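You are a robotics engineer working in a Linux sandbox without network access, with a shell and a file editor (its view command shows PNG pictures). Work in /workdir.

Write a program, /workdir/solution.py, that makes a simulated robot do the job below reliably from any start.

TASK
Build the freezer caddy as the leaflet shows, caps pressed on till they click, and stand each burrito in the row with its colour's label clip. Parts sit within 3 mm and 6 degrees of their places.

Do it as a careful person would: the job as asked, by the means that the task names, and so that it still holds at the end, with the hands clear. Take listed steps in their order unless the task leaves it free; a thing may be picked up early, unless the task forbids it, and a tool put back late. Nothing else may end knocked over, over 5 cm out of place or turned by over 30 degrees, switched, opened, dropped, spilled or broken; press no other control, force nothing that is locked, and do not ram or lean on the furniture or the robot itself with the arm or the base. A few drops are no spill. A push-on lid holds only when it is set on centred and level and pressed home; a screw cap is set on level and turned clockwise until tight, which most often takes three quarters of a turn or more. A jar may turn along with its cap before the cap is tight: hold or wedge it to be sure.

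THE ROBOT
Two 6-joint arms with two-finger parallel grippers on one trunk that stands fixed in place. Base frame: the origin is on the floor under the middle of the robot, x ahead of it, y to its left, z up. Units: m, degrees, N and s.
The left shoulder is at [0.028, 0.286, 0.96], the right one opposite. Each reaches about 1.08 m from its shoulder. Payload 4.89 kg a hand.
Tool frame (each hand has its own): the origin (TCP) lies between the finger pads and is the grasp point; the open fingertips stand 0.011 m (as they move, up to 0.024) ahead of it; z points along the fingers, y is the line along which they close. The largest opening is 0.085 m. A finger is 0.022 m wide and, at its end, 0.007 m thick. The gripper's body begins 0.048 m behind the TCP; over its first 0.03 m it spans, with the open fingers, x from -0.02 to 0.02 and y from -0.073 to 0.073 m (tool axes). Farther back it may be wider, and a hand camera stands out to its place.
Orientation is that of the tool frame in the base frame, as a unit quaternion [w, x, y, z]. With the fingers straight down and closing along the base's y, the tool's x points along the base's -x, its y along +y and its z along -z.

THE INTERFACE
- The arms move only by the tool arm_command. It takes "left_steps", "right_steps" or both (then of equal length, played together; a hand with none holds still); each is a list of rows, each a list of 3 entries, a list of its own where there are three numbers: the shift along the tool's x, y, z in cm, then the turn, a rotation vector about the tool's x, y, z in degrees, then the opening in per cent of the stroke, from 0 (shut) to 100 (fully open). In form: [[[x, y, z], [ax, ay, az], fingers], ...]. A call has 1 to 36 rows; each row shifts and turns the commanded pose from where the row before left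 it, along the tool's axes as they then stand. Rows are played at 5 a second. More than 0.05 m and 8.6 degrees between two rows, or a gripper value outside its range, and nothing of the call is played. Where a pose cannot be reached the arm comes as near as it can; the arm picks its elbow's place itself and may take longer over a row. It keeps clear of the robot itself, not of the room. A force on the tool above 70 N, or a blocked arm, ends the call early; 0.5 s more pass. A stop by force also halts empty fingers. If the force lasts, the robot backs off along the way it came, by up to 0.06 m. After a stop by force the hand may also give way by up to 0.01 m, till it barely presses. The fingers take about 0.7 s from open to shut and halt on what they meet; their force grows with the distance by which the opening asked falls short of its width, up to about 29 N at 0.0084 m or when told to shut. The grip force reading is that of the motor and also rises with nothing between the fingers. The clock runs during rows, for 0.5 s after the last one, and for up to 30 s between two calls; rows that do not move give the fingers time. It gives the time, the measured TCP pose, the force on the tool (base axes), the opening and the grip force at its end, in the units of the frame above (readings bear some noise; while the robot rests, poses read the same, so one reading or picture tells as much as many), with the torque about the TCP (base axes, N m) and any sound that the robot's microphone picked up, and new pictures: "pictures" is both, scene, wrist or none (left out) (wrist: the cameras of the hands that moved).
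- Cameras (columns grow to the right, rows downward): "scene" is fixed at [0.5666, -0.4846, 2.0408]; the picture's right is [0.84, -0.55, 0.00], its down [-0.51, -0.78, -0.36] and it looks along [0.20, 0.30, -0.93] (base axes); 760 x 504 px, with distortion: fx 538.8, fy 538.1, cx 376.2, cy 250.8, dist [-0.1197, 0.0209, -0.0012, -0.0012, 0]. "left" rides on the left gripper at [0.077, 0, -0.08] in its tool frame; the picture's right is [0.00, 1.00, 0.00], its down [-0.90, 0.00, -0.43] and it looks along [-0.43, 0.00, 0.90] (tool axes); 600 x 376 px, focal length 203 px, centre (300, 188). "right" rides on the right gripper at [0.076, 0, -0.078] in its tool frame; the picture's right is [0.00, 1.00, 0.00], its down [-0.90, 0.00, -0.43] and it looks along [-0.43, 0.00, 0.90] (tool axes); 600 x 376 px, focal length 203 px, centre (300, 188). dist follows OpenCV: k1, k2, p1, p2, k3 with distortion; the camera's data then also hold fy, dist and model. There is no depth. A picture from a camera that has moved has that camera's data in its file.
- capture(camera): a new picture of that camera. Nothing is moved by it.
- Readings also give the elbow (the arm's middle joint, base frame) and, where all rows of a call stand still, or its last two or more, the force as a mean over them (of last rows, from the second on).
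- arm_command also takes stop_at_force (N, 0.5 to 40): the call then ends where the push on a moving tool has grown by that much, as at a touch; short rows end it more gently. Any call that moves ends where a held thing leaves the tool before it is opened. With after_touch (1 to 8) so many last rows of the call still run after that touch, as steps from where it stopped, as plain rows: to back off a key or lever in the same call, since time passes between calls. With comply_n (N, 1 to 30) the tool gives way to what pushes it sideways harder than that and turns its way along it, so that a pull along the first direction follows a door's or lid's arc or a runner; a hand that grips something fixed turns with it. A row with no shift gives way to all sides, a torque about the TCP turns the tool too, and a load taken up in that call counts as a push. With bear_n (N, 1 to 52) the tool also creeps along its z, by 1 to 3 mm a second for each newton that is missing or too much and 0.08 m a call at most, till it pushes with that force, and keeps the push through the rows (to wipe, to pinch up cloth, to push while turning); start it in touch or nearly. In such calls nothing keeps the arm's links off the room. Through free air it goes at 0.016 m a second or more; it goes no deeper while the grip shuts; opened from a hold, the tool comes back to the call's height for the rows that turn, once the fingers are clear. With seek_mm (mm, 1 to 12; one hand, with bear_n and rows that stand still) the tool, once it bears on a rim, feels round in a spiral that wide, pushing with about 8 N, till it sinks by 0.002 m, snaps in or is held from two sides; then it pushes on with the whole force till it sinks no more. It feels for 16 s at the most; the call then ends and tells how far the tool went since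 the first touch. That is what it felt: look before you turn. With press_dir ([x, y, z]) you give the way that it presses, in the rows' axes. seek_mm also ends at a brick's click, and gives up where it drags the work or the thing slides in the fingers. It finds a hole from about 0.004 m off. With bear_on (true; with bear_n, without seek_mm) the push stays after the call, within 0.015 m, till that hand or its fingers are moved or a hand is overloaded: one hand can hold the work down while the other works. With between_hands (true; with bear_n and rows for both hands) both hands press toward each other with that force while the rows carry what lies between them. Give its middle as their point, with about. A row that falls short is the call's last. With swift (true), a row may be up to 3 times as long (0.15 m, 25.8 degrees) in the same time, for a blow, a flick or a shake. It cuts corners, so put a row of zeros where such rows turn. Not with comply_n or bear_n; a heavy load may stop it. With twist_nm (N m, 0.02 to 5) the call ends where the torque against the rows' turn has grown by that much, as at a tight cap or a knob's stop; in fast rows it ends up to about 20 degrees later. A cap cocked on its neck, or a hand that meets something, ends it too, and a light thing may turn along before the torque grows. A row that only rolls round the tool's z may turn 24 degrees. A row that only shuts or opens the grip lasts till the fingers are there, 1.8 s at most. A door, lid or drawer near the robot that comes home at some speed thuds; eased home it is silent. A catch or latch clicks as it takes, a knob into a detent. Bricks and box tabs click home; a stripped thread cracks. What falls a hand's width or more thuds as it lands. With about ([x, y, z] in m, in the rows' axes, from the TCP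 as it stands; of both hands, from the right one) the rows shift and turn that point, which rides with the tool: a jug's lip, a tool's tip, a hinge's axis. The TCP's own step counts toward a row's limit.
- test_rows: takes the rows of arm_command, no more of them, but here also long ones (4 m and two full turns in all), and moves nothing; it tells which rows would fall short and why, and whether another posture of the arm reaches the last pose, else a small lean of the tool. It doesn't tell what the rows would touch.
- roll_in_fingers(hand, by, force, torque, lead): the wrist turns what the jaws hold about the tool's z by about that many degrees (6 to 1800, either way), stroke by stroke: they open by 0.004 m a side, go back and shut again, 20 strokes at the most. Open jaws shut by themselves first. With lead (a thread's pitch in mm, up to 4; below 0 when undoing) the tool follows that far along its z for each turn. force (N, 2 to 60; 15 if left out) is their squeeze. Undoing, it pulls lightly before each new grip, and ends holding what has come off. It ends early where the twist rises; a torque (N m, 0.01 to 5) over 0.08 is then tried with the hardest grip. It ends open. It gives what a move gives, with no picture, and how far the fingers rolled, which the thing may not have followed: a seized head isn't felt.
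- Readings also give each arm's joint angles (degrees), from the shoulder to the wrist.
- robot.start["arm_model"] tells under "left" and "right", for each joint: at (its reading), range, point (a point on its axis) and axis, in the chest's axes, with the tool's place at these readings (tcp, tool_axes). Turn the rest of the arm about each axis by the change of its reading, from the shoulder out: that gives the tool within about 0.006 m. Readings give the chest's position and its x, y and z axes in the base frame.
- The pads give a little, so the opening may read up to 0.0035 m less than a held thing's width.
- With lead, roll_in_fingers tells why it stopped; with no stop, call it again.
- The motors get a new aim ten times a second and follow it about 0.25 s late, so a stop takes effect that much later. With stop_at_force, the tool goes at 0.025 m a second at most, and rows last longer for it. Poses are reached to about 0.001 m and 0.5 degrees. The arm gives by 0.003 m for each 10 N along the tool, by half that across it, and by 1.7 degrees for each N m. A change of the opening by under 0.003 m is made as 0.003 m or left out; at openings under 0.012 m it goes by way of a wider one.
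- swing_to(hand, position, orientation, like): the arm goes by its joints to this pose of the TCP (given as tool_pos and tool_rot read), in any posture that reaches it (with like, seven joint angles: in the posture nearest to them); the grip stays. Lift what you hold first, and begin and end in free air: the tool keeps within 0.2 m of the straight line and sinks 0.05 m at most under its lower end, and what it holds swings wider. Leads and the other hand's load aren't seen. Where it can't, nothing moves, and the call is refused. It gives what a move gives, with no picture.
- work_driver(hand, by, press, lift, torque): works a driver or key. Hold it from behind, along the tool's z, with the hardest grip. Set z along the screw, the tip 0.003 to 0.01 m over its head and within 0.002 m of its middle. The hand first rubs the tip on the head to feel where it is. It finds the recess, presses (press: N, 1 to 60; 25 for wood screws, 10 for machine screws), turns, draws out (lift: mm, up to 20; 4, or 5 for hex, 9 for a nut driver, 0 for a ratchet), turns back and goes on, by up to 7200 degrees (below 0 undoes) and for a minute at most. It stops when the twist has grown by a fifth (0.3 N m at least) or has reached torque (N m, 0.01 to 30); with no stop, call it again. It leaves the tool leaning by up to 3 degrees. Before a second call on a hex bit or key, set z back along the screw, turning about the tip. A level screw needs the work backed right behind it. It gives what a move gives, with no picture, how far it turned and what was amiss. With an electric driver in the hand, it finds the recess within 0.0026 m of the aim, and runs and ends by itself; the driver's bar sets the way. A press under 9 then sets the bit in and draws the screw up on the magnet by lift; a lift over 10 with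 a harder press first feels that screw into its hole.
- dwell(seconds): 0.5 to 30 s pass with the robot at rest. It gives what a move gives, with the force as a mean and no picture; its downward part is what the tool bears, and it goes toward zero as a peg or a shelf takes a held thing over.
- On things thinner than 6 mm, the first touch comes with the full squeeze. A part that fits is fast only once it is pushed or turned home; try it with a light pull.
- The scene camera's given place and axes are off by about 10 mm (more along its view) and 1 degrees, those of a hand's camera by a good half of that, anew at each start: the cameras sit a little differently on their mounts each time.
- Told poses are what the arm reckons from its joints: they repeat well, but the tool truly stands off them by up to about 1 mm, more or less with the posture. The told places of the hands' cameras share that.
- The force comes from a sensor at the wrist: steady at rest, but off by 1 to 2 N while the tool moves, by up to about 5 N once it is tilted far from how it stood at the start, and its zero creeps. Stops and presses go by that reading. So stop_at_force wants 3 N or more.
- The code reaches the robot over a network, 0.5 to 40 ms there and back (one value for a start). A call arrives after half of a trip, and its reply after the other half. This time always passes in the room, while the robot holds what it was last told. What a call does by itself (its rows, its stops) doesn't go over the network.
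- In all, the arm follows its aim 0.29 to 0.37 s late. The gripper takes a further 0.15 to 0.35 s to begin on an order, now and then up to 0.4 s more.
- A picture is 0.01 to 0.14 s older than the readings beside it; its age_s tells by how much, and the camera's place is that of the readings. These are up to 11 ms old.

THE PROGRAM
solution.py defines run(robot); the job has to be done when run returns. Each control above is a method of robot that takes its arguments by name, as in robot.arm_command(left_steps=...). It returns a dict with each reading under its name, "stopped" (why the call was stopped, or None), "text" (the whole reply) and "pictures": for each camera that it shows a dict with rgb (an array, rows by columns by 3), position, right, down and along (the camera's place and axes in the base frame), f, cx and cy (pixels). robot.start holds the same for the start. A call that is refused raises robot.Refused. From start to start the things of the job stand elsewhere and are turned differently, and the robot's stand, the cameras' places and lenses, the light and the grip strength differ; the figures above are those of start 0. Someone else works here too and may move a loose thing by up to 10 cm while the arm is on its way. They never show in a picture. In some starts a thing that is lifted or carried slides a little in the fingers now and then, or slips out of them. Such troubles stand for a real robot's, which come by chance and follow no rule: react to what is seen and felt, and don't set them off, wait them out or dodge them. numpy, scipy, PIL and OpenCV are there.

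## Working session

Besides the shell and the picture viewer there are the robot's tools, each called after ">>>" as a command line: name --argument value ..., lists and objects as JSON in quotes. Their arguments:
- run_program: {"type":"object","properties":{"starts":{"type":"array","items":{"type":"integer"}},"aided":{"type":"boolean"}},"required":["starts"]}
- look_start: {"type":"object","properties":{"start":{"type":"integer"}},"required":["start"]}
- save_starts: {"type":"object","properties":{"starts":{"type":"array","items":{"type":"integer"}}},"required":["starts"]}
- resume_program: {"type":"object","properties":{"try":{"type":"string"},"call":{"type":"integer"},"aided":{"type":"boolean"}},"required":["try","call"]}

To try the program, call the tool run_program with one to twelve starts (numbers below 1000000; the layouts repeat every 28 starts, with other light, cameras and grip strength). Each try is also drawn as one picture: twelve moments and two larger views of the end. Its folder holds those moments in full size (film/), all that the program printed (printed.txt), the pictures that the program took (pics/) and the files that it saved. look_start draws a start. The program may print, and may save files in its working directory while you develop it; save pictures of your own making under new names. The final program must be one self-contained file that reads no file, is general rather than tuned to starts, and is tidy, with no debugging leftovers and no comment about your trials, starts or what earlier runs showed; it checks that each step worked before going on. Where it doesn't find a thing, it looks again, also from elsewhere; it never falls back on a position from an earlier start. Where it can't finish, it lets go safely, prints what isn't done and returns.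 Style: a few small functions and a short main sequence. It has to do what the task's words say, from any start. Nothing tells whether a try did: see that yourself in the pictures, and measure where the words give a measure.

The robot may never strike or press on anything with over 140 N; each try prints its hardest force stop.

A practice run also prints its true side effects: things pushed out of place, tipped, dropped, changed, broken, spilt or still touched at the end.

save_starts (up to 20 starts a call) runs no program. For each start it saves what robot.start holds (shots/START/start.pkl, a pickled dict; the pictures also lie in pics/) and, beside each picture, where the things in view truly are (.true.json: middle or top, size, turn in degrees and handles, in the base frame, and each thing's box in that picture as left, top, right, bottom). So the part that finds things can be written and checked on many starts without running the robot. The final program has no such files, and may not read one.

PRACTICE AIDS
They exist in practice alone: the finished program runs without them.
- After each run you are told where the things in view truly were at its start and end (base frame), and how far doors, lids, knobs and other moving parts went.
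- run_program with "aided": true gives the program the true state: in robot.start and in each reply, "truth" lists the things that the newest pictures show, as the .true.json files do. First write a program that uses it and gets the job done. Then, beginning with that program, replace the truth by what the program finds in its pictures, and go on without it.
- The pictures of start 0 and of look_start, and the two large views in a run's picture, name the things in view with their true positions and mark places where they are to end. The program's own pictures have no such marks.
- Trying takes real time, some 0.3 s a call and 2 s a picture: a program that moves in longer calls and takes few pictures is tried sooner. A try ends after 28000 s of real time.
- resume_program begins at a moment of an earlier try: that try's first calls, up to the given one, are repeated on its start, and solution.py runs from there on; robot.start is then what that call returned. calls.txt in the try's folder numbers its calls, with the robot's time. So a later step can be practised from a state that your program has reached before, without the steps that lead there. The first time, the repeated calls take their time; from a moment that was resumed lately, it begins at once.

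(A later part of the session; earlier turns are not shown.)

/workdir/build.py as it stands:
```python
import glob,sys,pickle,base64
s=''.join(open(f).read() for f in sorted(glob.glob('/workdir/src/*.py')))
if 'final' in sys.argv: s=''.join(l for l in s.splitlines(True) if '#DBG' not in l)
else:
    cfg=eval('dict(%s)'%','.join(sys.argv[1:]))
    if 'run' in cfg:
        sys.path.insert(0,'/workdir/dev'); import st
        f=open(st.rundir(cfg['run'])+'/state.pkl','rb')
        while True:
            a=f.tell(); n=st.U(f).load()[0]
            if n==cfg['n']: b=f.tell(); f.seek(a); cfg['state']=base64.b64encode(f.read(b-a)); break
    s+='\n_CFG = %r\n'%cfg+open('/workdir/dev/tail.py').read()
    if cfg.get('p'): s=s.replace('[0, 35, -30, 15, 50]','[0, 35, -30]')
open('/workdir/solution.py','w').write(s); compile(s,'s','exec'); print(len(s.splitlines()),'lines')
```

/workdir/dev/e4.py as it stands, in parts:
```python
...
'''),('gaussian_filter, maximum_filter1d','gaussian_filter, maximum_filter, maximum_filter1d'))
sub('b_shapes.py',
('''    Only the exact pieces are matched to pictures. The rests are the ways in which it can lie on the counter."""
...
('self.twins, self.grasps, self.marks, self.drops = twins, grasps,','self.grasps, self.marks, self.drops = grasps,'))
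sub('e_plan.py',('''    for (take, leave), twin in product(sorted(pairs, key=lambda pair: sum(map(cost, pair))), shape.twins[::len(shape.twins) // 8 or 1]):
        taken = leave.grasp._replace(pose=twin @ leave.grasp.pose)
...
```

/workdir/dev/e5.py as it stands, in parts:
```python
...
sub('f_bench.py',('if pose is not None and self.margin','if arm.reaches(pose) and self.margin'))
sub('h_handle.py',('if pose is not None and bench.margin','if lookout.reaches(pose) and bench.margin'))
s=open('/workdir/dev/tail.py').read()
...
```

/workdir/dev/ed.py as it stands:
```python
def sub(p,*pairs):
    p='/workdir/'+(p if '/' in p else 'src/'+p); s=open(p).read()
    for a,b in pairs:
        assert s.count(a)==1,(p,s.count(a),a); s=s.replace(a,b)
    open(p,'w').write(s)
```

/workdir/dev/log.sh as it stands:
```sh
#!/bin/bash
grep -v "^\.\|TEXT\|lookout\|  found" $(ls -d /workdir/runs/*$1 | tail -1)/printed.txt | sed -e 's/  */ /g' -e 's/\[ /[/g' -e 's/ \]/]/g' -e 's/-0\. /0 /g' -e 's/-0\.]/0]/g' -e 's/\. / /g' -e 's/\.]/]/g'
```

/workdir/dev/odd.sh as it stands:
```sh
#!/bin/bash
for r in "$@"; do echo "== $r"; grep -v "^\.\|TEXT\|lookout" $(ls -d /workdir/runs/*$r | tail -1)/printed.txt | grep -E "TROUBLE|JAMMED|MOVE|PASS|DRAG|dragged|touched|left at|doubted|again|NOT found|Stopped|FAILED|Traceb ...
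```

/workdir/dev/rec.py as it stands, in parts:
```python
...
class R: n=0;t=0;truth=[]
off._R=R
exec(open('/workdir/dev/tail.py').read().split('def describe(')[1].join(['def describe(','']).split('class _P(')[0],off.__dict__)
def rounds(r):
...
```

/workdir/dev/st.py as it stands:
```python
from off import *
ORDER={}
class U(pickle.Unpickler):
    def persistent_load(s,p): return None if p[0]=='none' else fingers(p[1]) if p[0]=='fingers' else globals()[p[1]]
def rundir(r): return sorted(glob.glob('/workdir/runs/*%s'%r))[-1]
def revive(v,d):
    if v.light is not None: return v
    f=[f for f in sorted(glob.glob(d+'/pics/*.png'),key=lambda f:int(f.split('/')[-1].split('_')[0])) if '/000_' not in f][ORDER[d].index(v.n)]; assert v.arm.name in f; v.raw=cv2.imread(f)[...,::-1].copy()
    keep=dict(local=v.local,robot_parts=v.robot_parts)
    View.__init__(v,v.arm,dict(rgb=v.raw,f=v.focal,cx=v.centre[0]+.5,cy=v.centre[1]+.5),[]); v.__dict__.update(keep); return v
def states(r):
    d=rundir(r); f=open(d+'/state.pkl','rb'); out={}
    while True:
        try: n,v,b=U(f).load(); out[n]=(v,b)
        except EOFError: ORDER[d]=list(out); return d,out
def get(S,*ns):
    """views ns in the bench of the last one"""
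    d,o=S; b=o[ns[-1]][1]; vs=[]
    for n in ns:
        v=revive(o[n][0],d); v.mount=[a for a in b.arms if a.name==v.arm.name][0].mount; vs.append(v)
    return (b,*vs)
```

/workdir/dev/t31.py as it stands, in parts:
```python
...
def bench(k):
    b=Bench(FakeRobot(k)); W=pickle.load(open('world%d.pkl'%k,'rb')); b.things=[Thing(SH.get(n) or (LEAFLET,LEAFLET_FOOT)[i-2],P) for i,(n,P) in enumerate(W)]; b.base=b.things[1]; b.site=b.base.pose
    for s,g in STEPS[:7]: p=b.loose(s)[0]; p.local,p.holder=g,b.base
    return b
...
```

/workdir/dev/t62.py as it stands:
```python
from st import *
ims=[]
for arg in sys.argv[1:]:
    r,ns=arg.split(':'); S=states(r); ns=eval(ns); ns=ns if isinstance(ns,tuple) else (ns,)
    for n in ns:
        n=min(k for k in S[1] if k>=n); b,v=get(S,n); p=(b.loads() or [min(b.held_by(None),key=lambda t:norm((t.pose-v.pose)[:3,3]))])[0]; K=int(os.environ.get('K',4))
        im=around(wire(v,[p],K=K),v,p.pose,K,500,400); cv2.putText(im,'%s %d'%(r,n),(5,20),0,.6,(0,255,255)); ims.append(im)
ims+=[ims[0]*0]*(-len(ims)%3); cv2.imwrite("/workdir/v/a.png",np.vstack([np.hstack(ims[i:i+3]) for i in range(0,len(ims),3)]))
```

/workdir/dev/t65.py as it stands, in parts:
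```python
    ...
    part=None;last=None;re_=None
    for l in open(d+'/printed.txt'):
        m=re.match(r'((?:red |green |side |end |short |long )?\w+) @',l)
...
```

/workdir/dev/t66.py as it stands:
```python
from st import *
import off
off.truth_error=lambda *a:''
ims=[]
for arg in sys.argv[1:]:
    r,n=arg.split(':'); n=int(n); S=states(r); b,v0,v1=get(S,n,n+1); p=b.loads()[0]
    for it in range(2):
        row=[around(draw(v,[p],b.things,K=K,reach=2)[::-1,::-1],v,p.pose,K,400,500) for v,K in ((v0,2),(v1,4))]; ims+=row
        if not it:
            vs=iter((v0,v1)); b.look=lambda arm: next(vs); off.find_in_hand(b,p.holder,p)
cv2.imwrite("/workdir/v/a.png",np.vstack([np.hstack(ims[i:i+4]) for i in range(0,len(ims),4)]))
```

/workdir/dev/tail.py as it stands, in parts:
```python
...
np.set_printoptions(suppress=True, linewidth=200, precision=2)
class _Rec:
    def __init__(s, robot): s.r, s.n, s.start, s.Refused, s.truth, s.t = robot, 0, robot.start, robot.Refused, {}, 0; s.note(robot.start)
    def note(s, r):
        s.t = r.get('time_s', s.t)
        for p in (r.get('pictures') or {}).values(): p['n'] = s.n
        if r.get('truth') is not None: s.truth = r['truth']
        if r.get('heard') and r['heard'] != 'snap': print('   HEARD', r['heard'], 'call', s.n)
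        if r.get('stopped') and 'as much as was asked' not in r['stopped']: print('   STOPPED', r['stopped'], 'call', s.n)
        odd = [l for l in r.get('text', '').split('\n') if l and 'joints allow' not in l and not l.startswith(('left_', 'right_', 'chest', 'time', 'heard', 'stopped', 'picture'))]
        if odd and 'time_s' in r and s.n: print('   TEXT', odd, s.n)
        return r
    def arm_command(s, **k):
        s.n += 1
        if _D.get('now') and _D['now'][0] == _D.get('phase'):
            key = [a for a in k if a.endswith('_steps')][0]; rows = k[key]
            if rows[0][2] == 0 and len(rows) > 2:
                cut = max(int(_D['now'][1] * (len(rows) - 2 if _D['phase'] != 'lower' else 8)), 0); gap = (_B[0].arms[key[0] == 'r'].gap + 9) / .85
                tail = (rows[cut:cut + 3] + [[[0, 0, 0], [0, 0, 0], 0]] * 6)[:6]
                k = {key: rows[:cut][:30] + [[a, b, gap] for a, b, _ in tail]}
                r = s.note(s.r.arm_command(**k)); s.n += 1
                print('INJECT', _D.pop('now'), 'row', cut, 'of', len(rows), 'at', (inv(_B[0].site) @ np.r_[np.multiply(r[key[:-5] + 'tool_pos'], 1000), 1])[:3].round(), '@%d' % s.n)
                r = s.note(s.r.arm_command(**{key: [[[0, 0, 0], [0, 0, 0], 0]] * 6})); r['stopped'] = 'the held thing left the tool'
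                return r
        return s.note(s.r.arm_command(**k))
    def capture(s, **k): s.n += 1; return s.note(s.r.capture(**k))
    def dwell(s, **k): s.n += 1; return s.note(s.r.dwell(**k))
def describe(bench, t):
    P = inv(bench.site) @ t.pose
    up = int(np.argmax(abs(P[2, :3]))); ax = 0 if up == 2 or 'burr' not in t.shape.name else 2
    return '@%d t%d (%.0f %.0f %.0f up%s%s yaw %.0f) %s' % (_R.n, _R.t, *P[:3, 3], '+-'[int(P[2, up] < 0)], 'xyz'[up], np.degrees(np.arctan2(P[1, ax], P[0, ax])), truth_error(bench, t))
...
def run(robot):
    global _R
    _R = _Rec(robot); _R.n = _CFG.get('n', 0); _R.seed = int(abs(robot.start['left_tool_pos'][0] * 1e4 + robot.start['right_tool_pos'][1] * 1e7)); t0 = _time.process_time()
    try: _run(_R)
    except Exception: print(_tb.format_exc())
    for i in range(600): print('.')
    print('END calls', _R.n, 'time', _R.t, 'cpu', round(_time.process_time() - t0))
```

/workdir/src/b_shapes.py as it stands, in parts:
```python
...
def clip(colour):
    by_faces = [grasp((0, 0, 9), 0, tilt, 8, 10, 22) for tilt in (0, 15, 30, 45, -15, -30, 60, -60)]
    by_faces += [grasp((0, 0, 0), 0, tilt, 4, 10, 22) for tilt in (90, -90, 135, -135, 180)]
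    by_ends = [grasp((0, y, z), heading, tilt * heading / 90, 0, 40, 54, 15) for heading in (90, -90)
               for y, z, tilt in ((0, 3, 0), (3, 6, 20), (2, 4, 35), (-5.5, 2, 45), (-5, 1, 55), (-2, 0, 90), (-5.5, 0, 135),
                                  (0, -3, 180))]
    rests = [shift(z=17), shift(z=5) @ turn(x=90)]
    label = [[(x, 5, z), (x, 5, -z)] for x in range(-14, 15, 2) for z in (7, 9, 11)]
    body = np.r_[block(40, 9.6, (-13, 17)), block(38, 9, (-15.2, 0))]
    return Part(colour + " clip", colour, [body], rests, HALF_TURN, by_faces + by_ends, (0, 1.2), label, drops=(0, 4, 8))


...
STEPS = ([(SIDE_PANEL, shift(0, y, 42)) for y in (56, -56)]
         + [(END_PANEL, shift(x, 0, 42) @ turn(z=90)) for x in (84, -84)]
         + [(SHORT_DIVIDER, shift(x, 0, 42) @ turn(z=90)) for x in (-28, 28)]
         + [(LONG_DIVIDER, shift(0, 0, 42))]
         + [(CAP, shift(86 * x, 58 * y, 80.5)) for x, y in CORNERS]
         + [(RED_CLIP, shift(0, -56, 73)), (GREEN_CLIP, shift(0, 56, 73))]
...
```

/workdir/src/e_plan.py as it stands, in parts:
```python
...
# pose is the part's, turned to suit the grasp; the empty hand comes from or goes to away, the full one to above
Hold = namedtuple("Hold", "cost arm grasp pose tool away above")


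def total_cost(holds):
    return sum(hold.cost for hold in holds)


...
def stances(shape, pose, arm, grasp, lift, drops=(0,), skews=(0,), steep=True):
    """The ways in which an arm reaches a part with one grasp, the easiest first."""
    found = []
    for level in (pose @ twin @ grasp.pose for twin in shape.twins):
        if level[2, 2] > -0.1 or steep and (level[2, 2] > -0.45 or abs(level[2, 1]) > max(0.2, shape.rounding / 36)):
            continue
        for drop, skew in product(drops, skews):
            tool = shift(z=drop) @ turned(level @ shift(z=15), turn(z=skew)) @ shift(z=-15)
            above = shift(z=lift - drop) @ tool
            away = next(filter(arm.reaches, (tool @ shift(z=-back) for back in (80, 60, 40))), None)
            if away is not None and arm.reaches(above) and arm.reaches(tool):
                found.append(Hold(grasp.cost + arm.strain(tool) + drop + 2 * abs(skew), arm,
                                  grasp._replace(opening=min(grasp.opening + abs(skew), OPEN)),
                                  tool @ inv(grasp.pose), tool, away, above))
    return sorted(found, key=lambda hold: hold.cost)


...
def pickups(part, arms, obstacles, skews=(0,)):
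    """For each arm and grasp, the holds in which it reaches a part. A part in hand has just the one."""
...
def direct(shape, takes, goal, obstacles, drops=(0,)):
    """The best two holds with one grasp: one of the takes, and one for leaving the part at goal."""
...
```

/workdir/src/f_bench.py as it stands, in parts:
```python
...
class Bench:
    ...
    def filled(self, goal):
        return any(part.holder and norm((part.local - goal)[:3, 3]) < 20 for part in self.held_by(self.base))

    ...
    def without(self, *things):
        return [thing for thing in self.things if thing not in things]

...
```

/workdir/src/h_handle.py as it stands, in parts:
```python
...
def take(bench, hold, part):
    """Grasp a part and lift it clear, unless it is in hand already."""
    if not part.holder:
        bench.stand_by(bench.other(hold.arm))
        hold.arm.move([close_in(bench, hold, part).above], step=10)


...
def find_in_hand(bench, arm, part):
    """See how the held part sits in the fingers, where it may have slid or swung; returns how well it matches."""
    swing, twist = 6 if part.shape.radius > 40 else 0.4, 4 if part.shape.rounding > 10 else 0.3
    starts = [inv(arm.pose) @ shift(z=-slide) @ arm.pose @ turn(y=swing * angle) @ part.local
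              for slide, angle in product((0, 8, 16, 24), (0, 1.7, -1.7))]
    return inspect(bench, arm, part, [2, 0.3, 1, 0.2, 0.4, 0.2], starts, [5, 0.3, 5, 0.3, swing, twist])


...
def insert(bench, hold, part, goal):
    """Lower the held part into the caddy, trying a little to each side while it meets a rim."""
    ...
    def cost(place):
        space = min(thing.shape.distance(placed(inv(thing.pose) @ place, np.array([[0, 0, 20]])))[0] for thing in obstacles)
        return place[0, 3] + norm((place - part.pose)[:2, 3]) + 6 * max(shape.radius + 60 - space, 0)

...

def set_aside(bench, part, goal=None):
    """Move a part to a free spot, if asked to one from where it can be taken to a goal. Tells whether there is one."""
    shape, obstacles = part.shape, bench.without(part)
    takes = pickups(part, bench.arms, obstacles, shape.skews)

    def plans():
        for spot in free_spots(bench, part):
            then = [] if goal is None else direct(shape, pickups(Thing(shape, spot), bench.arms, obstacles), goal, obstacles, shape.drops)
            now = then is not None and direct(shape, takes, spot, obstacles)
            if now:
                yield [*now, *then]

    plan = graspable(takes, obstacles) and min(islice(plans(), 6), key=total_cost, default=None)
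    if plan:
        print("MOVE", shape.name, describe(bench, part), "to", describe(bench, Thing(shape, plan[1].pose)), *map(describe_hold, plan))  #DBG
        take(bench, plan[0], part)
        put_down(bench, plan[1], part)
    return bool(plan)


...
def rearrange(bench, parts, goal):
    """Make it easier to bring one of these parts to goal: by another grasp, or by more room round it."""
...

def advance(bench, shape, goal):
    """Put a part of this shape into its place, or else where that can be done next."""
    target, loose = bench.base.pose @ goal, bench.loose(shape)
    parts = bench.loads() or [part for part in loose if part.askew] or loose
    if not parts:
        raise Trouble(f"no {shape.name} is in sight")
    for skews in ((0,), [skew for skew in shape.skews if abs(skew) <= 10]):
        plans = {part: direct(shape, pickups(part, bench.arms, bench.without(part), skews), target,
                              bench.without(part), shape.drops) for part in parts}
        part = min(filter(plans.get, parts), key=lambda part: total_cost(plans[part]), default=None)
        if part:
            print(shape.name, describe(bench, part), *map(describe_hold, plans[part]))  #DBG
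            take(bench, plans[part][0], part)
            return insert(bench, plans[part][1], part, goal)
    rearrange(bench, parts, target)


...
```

```bash
cd /workdir; python - <<'E'
import sys; sys.path.insert(0,'dev')
from ed import sub
sub('dev/tail.py',("    for i in range(600): print('.')\n",""),("class _Rec:","import builtins as _b\ndef print(*a):\n    with open('log.txt', 'a') as f: _b.print(*a, file=f)\n    if str(a[0]).startswith(('Stopped', 'END', 'Traceback')): _b.print(*a)\nclass _Rec:"))
E
for d in runs/0[12]*_start*; do [ -f $d/log.txt ] || cp $d/printed.txt $d/log.txt; done; sed -i 's/printed.txt/log.txt/' dev/odd.sh dev/log.sh dev/t65.py; dev/odd.sh 022_start{52,53,29,34,36,40}; dev/log.sh 022_start52 | grep -B8 -A1 "JAMMED (0, 0) " | cut -c1-180 | tail -10
```

```text
== 022_start52
 JAMMED (0, 0) True [-21.5 0 -21.4 -0.2 -0.1 0] [-0.7 -0.1 0.8] 41.7
TROUBLE the red burrito is not where it was @376
 F red burrito 0.74 @409 (-443 -70 21 up+y yaw -177) TRUE[-0.9 -0.4 0] tilt 90
TROUBLE the right arm would not reach @451
 JAMMED (0, 0) True [-31.6 0 -35.8 0.4 0.2 0.1] [1.1 2.5 0.5] 46.5
== 022_start53
 JAMMED (0, 0.0) True [0.5 0.1 -40 0.1 0 -0.2] [-0.1 0.6 0.1] 3.8
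== 022_start29
MOVE green clip @293 (378 121 17 up+z yaw 87) TRUE[1 0 0] tilt 0 to @293 (320 120 17 up+z yaw 120) TRUE[59.4 1.5 0] tilt
 left at 0.74 [-0.3 0 0 0 0 0.2] TRUE[-0.2 2.3 0] tilt 0
 JAMMED (0, 0.0) True [1.4 0.1 2.2 -0.4 -0.2 0.1] [-2.1 -2 -0.9] 40.0
  x5
TROUBLE the green clip does not go home @350
MOVE green clip @384 (260 24 237 up+z yaw 0) TRUE[1.4 0.4 1.9] tilt 10 to @384 (80 -120 17 up+z yaw -0) TRUE[-80.7 72.4 
 left at 0.89 [-0.1 -0.2 0 0 0 -0.6] TRUE[0.6 0.3 0] tilt 0
== 022_start34
 STOPPED row 23 (right hand): the held thing left the tool call 304
 F green burrito 0.73 @340 (406 45 21 up+y yaw -1) TRUE[-0.4 1.5 0] tilt 90
 F green clip 0.64 @340 (130 90 17 up+z yaw -27) TRUE[0.3 0.2 0] tilt 0
 F green burrito 0.68 @377 (406 45 21 up+y yaw -2) TRUE[-0.7 1.7 0] tilt 90
 F green clip 0.66 @377 (130 91 17 up+z yaw -24) TRUE[0.2 0.1 0] tilt 0
MOVE green clip @377 (130 91 17 up+z yaw -24) TRUE[0.2 0.1 0] tilt 0 to @377 (120 -120 17 up+z yaw 60) TRUE[-113.7 63.7 
 left at 0.82 [-1.1 -0.1 0 0 0 -0.1] TRUE[-0.1 0.5 0] tilt 0
MOVE green burrito @516 (427 140 21 up+y yaw -3) TRUE[-0.5 1.6 0] tilt 90 to @516 (400 40 21 up+x yaw -30) TRUE[26.4 101
 left at 0.74 [0 -5.7 -4.1 -5.5 0 0] TRUE[-0.6 1.6 0] tilt 90
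== 022_start36
 STOPPED row 5 (left hand): the held thing left the tool call 70
 F side panel 0.81 @103 (-225 34 38 up+z yaw 0) TRUE[-0.4 -0.3 0] tilt 0
 STOPPED row 5 (right hand): the held thing left the tool call 153
 F end panel 0.71 @189 (-202 -116 38 up+z yaw 0) TRUE[0.6 -0.6 0] tilt 0
 JAMMED (0, 0.0) True [-4.7 0.2 -10.9 0.1 0.3 -0.1] [-1.1 0.2 1.7] 40.0
  x5
TROUBLE the red clip does not go home @430
MOVE red clip @464 (260 25 235 up+z yaw -0) TRUE[-1.1 2 -6.6] tilt 7 to @464 (80 -120 17 up+z yaw 0) TRUE[159.6 -32.9 0]
 left at 0.9 [-0.7 2.3 0 0 0 -1] TRUE[-0.9 -0.9 0] tilt 0
== 022_start40
TROUBLE the cap is not where it was @203
 F cap 0.93 @236 (-28 -128 8 up+z yaw 84) 
 F cap 0.94 @254 (-28 -128 8 up+z yaw 85) 
 lowered (0, 0) False [0.5 0.1 0.8 0.4 0 0] [0.3 3.1 -2] 41.7
 inspect @488 0.7 0.62 [0.4 0.1 0 0 0 0.1] [0.7 0.3 0.2 1 -1 -0.1] TRUE[0 -0.6 -0.2] tilt 180
green burrito @489 t1349 (340 130 21 up+y yaw -169) TRUE[0.4 1.5 0] tilt 90 [R c76 t47 r-15 e30 s120 o62 g(-12 47)] [R c38 t45 r0 e71 s27 o52 g(-12 47)]
 before grasp 0.72 [-0.2 0 0.3 0 -0.3 0]
 before grasp 0.72 [-0.8 0 -0.5 0 -0.8 0]
 gripped 46.5 [0.3 -0.2 -0.5 -0.1 -0.2 0] [-0.4 -1.6 -1.5]
 (reconsidered) False 0.66 0.33
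 inspect @503 0.67 0.61 [-0.5 -0.5 0.4 0 0 0.1] [3.6 0.2 -2.3 0.6 -3.9 -0.6] TRUE[-4.1 -4.1 1.6] tilt 172
 JAMMED (0, 0) True [-31.6 0 -35.8 0.4 0.2 0.1] [1.1 2.5 0.5] 46.5
 inspect @510 0.63 0.54 [0.2 0.2 -0.1 0 0 -0.1] [-0.1 0 0.6 0 0.1 0] TRUE[-3.9 -3.5 0.9] tilt 172
```

```bash
cd /workdir; python dev/t65.py 2>/dev/null | grep clip | tail -4 | cut -c1-150; dev/log.sh 022_start29 | grep -B13 "does not go home" | cut -c1-200 | head -9; dev/log.sh 022_start36 | grep -B14 "does not go home" | cut -c1-200 | head -9; cd dev; OMP_NUM_THREADS=1 K=4 python t62.py 022_start29:319,320,345 022_start36:396,397,425
```

```text
021_start44 green clip ('R', '20', '54') J0.0:12(1.1) J1.2:12(0.9) l-1.2:1(-0.0)
022_start29 green clip ('R', '35', '54') J0.0:3(0.8) J1.2:7(0.7) J-1.2:3(-0.1) J2.4:7(0.8) J-2.4:7(0.5)
022_start36 red clip ('R', '20', '54') J0.0:12(-0.2) J1.2:11(-0.6) J-1.2:11(-0.6) J2.4:11(-1.2) J-2.4:11(-1.2)
56 clips 20 by ends
 before grasp 0.69 [1.1 -0.7 0 0 0 0.3]
 before grasp 0.63 [-0.9 1.5 0 0 0 -1]
 gripped 40.0 [0.2 0.1 0.2 -0.3 -0.2 0.4] [-1.2 -1.5 -0.6]
 inspect @319 0.79 0.65 [0.3 -0.1 0.2 0 0 -0.1] [-0.1 -0.4 -0.9 0 0 0] TRUE[1 0.8 1.6] tilt 0
 JAMMED (0, 0.0) True [1.4 0.1 2.2 -0.4 -0.2 0.1] [-2.1 -2 -0.9] 40.0
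 inspect @326 0.78 0.67 [0.4 0.1 0 0 0 0] [-0.1 0.4 0 0 0 0] TRUE[1 0.7 1.7] tilt 0
 JAMMED (0, 1.2) True [-3.8 0.4 -5.6 -0.3 0.1 0.1] [-1 -1 -0.2] 40.0
 inspect @333 0.79 0.69 [-0.1 0.1 -0.2 0 0 0] [0 0.1 -0.1 0 0 0] TRUE[0.9 -0.1 1.7] tilt 0
 JAMMED (0, -1.2) True [-2.4 0.2 -2.1 0.6 -0.3 -0.1] [-0.7 -0.8 -2.2] 40.0
red clip @389 t1122 (185 139 17 up+z yaw 22) TRUE[-0.7 0.1 0] tilt 0 [R c31 t20 r0 e19 s27 o54 g(-0 27)] [R c25 t20 r0 e68 s-10 o54 g(-0 27)]
 before grasp 1.0 [1.1 0 0 0 0 -1.8]
 before grasp 1.0 [0.2 -0.9 0 0 0 -0.3]
 gripped 40.0 [-0.7 0.1 -0.5 -0.1 -0.1 -0.1] [-1.5 0.6 0.9]
 inspect @400 0.77 0.82 [0.1 -0.4 -0.4 0 0 0] [0.1 -0.3 -1.1 0 0 0] TRUE[-0.7 -0.2 0.4] tilt 0
 JAMMED (0, 0.0) True [-4.7 0.2 -10.9 0.1 0.3 -0.1] [-1.1 0.2 1.7] 40.0
 inspect @405 0.73 0.76 [0.1 0.1 0.2 0 0 0] [0 0.1 -0.2 0 0 0] TRUE[-1 -0.6 0.8] tilt 0
 JAMMED (0, 1.2) True [-3.5 0.1 -10.9 -0.2 -0.2 0.1] [-1.8 0 1.7] 40.0
 inspect @412 0.75 0.79 [0.1 -0.3 0.2 0 0 0] [0 0.2 -0.1 0 0 0] TRUE[-1.2 -0.6 0.2] tilt 0
```

View /workdir/v/a.png

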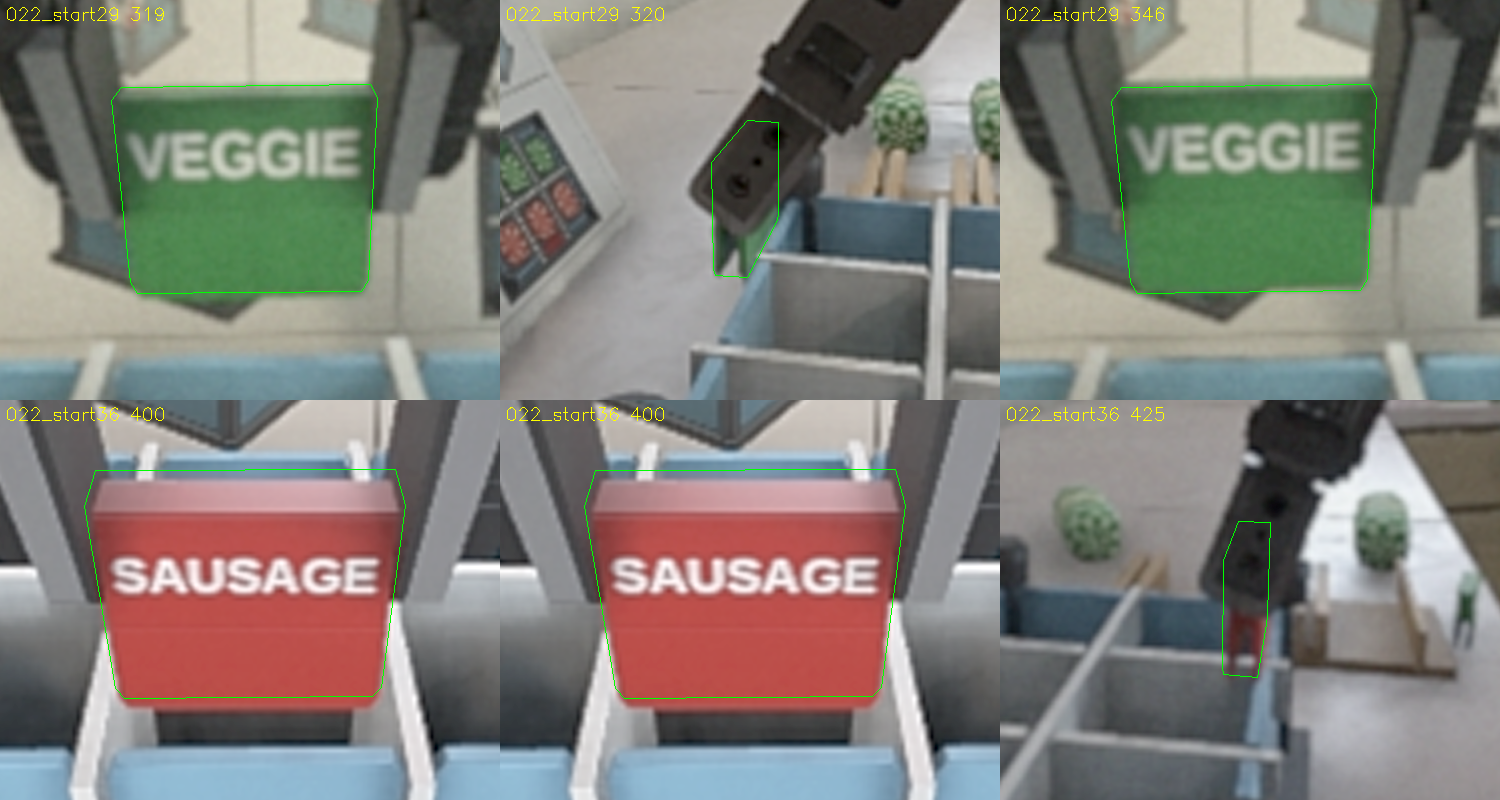

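```bash
cd /workdir/dev; export OMP_NUM_THREADS=1; python - <<'E'
from ed import sub
sub('b_shapes.py',('0, 40, 54, 15) for heading','0, 40, 54, 80) for heading'))
sub('e_plan.py',('drop + 2 * abs(skew), arm,','drop + skew ** 2, arm,'),
('''def total_cost(''','''FAIR = 160  # the cost of taking and leaving a part beyond which it is better grasped anew on the way


def total_cost('''),
('''tool away above")


FAIR''','''tool away above")
FAIR'''))
sub('h_handle.py',('''def set_aside(bench, part, goal=None):
    """Move a part to a free spot, if asked to one from where it can be taken to a goal. Tells whether there is one."""''',
'''def set_aside(bench, part, goal=None, limit=np.inf):
    """Move a part to a free spot, if asked to one from where it can be taken to a goal at a limited cost.

    Tells whether there is such a spot."""'''),
('''            now = then is not None and direct(''','''            now = then is not None and total_cost(then) < limit and direct('''),
('''def advance(bench, shape, goal):''','''def easiest(bench, parts, goal):
    """The one of these like parts that is best taken straight to goal, and the holds for that, if there are any."""
    shape = parts[0].shape
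    for skews in ((0,), shape.skews):
        plans = {part: direct(shape, pickups(part, bench.arms, bench.without(part), skews), goal,
                              bench.without(part), shape.drops) for part in parts}
        part = min(filter(plans.get, parts), key=lambda part: total_cost(plans[part]), default=None)
        if part:
            return part, plans[part]
    return None, None


def advance(bench, shape, goal):'''),
('''    for skews in ((0,), [skew for skew in shape.skews if abs(skew) <= 10]):
        plans = {part: direct(shape, pickups(part, bench.arms, bench.without(part), skews), target,
                              bench.without(part), shape.drops) for part in parts}
        part = min(filter(plans.get, parts), key=lambda part: total_cost(plans[part]), default=None)
        if part:
            print(shape.name, describe(bench, part), *map(describe_hold, plans[part]))  #DBG
            take(bench, plans[part][0], part)
            return insert(bench, plans[part][1], part, goal)
    rearrange(bench, parts, target)
''','''    part, holds = easiest(bench, parts, target)
    if not holds:
        rearrange(bench, parts, target)
    elif total_cost(holds) < FAIR or not set_aside(bench, part, target, FAIR):
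        print(shape.name, describe(bench, part), *map(describe_hold, holds))  #DBG
        take(bench, holds[0], part)
        insert(bench, holds[1], part, goal)
'''),
('[5, 0.3, 5, 0.3, swing, twist]','[5, twist / 2, 5, twist, swing, twist]'))
E
cat > t68.py <<'E'
# chain of plans for one step, offline
from rec import *
import off
class Done(Exception): pass
def put(b,h,p): p.local,p.holder=h.pose,None
def ins(*a): raise Done
off.take=lambda *a:None; off.put_down=put; off.insert=ins; off.truth_error=lambda *a:''
for arg in sys.argv[1:]:
    r,n,name=arg.split(':'); sh=getattr(off,name)
    S=states(r); m=max(k for k in S[1] if k<=int(n)); b=S[1][m][1]; R.truth=[]; t0=time.time()
    for a in b.arms: a.sag=0
    def still(*a): raise Done
    b.stand_by=still; print('==',arg)
    try:
        for i in range(4): off.advance(b,sh,[g for s,g in STEPS if s is sh and not b.filled(g)][0])
    except Done: pass
    except Trouble as t: print(t)
    print(round(time.time()-t0),'s',flush=True)
E
for r in 022_start29 022_start36 021_start44 020_start18 020_start22 016_start23 016_start17 016_start4; do ./log.sh $r | grep -E "^(MOVE )?(red|green) clip.* o54" | head -2 | awk -v r=$r '{for(i=1;i<5;i++) if($i ~ /^@/) print r":"substr($i,2)":"toupper($(i-2))"_CLIP"}'; done | tr '\n' ' '
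```

```text
022_start29:293:GREEN_CLIP 022_start29:306:GREEN_CLIP 022_start36:389:RED_CLIP 022_start36:464:RED_CLIP 021_start44:361:GREEN_CLIP 021_start44:441:GREEN_CLIP 020_start18:445:GREEN_CLIP 020_start18:462:GREEN_CLIP 020_start22:271:RED_CLIP 020_start22:291:GREEN_CLIP 016_start23:293:RED_CLIP 016_start23:310:RED_CLIP 016_start17:369:RED_CLIP 016_start17:391:GREEN_CLIP 016_start4:308:GREEN_CLIP 
```

```bash
cd /workdir/dev; export OMP_NUM_THREADS=1; f() { sed -e 's/@0 t0 //g' -e 's/ g([^)]*)//g' -e 's/  */ /g' | cut -c1-220; }; (timeout 550 python t68.py 022_start29:293:GREEN_CLIP 022_start36:389:RED_CLIP 021_start44:361:GREEN_CLIP 020_start18:445:GREEN_CLIP 022_start52:489:GREEN_BURRITO 022_start34:516:GREEN_BURRITO 2>&1 | f > o1.txt) & (timeout 550 python t68.py 020_start22:271:RED_CLIP 020_start22:291:GREEN_CLIP 016_start23:293:RED_CLIP 016_start17:369:RED_CLIP 016_start17:391:GREEN_CLIP 020_start0:507:GREEN_BURRITO 2>&1 | f > o2.txt); wait; cat o1.txt o2.txt; python t66.py 022_start52:503
```

```text
== 022_start29:293:GREEN_CLIP
MOVE green clip (378 121 17 up+z yaw 87) to (320 120 17 up+z yaw 120) [R c10 t30 r0 e42 s18 o22] [R c12 t30 r0 e36 s50 o22] [R c94 t35 r0 e33 s-43 o54] [R c100 t35 r0 e65 s-1 o54]
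MOVE green clip (320 120 17 up+z yaw 120) to (40 -120 17 up+z yaw 60) [R c12 t30 r0 e36 s50 o22] [R c11 t30 r0 e98 s-31 o22] [L c5 t15 r0 e66 s18 o22] [L c16 t15 r0 e24 s-56 o22]
green clip (40 -120 17 up+z yaw 60) [L c5 t15 r0 e66 s18 o22] [L c16 t15 r0 e24 s-56 o22]
4 s
== 022_start36:389:RED_CLIP
MOVE red clip (185 139 17 up+z yaw 22) to (80 -120 17 up+z yaw 30) [R c96 t20 r0 e19 s27 o54] [R c87 t20 r0 e91 s28 o54] [L c1 t0 r0 e63 s-16 o22] [L c7 t0 r0 e61 s-54 o22]
red clip (80 -120 17 up+z yaw 30) [L c1 t0 r-0 e63 s-16 o22] [L c7 t0 r0 e61 s-54 o22]
2 s
== 021_start44:361:GREEN_CLIP
MOVE green clip (127 -105 17 up+z yaw 23) to (120 -120 17 up+z yaw 60) [R c18 t15 r0 e57 s130 o22] [R c5 t15 r0 e84 s-20 o22] [L c11 t30 r0 e45 s22 o22] [L c18 t30 r0 e27 s-54 o22]
green clip (120 -120 17 up+z yaw 60) [L c11 t30 r0 e45 s22 o22] [L c18 t30 r0 e27 s-54 o22]
2 s
== 020_start18:445:GREEN_CLIP
MOVE green clip (271 -190 5 up+y yaw 97) to (40 -120 5 up-y yaw -120) [R c99 t35 r-0 e58 s-44 o54] [R c102 t35 r-0 e85 s-106 o54] [R c110 t45 r-0 e89 s-105 o54] [R c111 t45 r0 e65 s1 o54]
MOVE green clip (40 -120 5 up-y yaw -120) to (40 -120 17 up+z yaw 30) [R c110 t45 r-0 e89 s-105 o54] [R c99 t45 r0 e102 s36 o54] [L c10 t30 r0 e76 s-12 o22] [L c17 t30 r0 e42 s-55 o22]
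green clip (40 -120 17 up+z yaw 30) [L c10 t30 r0 e76 s-12 o22] [L c17 t30 r0 e42 s-55 o22]
6 s
== 022_start52:489:GREEN_BURRITO
MOVE green burrito (340 130 21 up+y yaw -169) to (360 120 21 up+x yaw -60) [R c145 t33 r15 e24 s-60 o62] [R c19 t30 r0 e31 s50 o52] [R c41 t60 r-0 e55 s-139 o52] [R c21 t30 r0 e40 s-49 o52]
green burrito (360 120 21 up+x yaw -60) [R c41 t60 r-0 e55 s-139 o52] [R c21 t30 r0 e40 s-49 o52]
37 s
== 022_start34:516:GREEN_BURRITO
MOVE green burrito (427 140 21 up+y yaw -3) to (400 40 21 up+x yaw -30) [R c449 t33 r15 e20 s-55 o72] [R c21 t30 r0 e28 s95 o52] [R c33 t60 r-0 e35 s-70 o52] [R c21 t30 r0 e53 s-45 o52]
green burrito (400 40 21 up+x yaw -30) [R c33 t60 r-0 e35 s-70 o52] [R c21 t30 r0 e53 s-45 o52]
36 s
== 020_start22:271:RED_CLIP
MOVE red clip (162 78 5 up+y yaw 12) to (80 -120 17 up+z yaw 60) [R c99 t35 r0 e62 s18 o54] [R c110 t55 r0 e100 s-111 o54] [L c1 t0 r0 e47 s15 o22] [L c7 t0 r0 e47 s-52 o22]
red clip (80 -120 17 up+z yaw 60) [L c1 t0 r-0 e47 s15 o22] [L c7 t0 r0 e47 s-52 o22]
2 s
== 020_start22:291:GREEN_CLIP
MOVE green clip (247 -141 25 up+z yaw -8) to (120 -120 17 up+z yaw 60) [R c94 t20 r0 e94 s6 o54] [R c89 t20 r0 e82 s69 o54] [L c5 t15 r0 e58 s18 o22] [L c12 t15 r0 e37 s-60 o22]
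green clip (120 -120 17 up+z yaw 60) [L c5 t15 r-0 e58 s18 o22] [L c12 t15 r0 e37 s-60 o22]
2 s
== 016_start23:293:RED_CLIP
MOVE red clip (109 -152 5 up+y yaw 165) to (120 -120 5 up-y yaw -150) [L c82 t0 r-0 e49 s31 o54] [L c85 t0 r-0 e39 s-105 o54] [L c110 t45 r-0 e46 s-93 o54] [L c108 t45 r0 e84 s38 o54]
MOVE red clip (120 -120 5 up-y yaw -150) to (120 -120 17 up+z yaw -60) [L c110 t45 r-0 e46 s-93 o54] [L c98 t45 r0 e90 s-14 o54] [R c2 t0 r0 e70 s31 o22] [R c8 t0 r0 e36 s84 o22]
red clip (120 -120 17 up+z yaw -60) [R c2 t0 r-0 e70 s31 o22] [R c8 t0 r0 e36 s84 o22]
4 s
== 016_start17:369:RED_CLIP
red clip (177 112 17 up+z yaw 15) [L c38 t30 r0 e20 s143 o22] [L c21 t30 r0 e86 s120 o22]
0 s
== 016_start17:391:GREEN_CLIP
MOVE green clip (232 -185 5 up+y yaw -16) to (120 -120 17 up+z yaw -60) [R c97 t35 r0 e116 s-6 o54] [R c110 t55 r0 e87 s113 o54] [L c4 t0 r0 e51 s76 o22] [L c7 t0 r0 e35 s-59 o22]
green clip (120 -120 17 up+z yaw -60) [L c4 t0 r0 e51 s76 o22] [L c7 t0 r0 e35 s-59 o22]
1 s
== 020_start0:507:GREEN_BURRITO
MOVE green burrito (420 149 21 up+y yaw -16) to (400 80 21 up+x yaw -60) [R c960 t47 r-15 e21 s74 o82] [R c27 t45 r0 e58 s57 o52] [R c36 t60 r-0 e64 s-129 o52] [R c21 t30 r0 e53 s-45 o52]
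green burrito (400 80 21 up+x yaw -60) [R c36 t60 r-0 e64 s-129 o52] [R c21 t30 r0 e53 s-45 o52]
33 s
   (reconsidered) False 0.66 0.33
   inspect @503 0.68 0.85 [-0.5 -0.4  0.3  0.   0.   0.1] [ 2.7  4.1 -1.   6.5 -2.9  0.8] 
```

```bash
cd /workdir; python build.py; cp -r src v/src_023
```

```text
1577 lines
```

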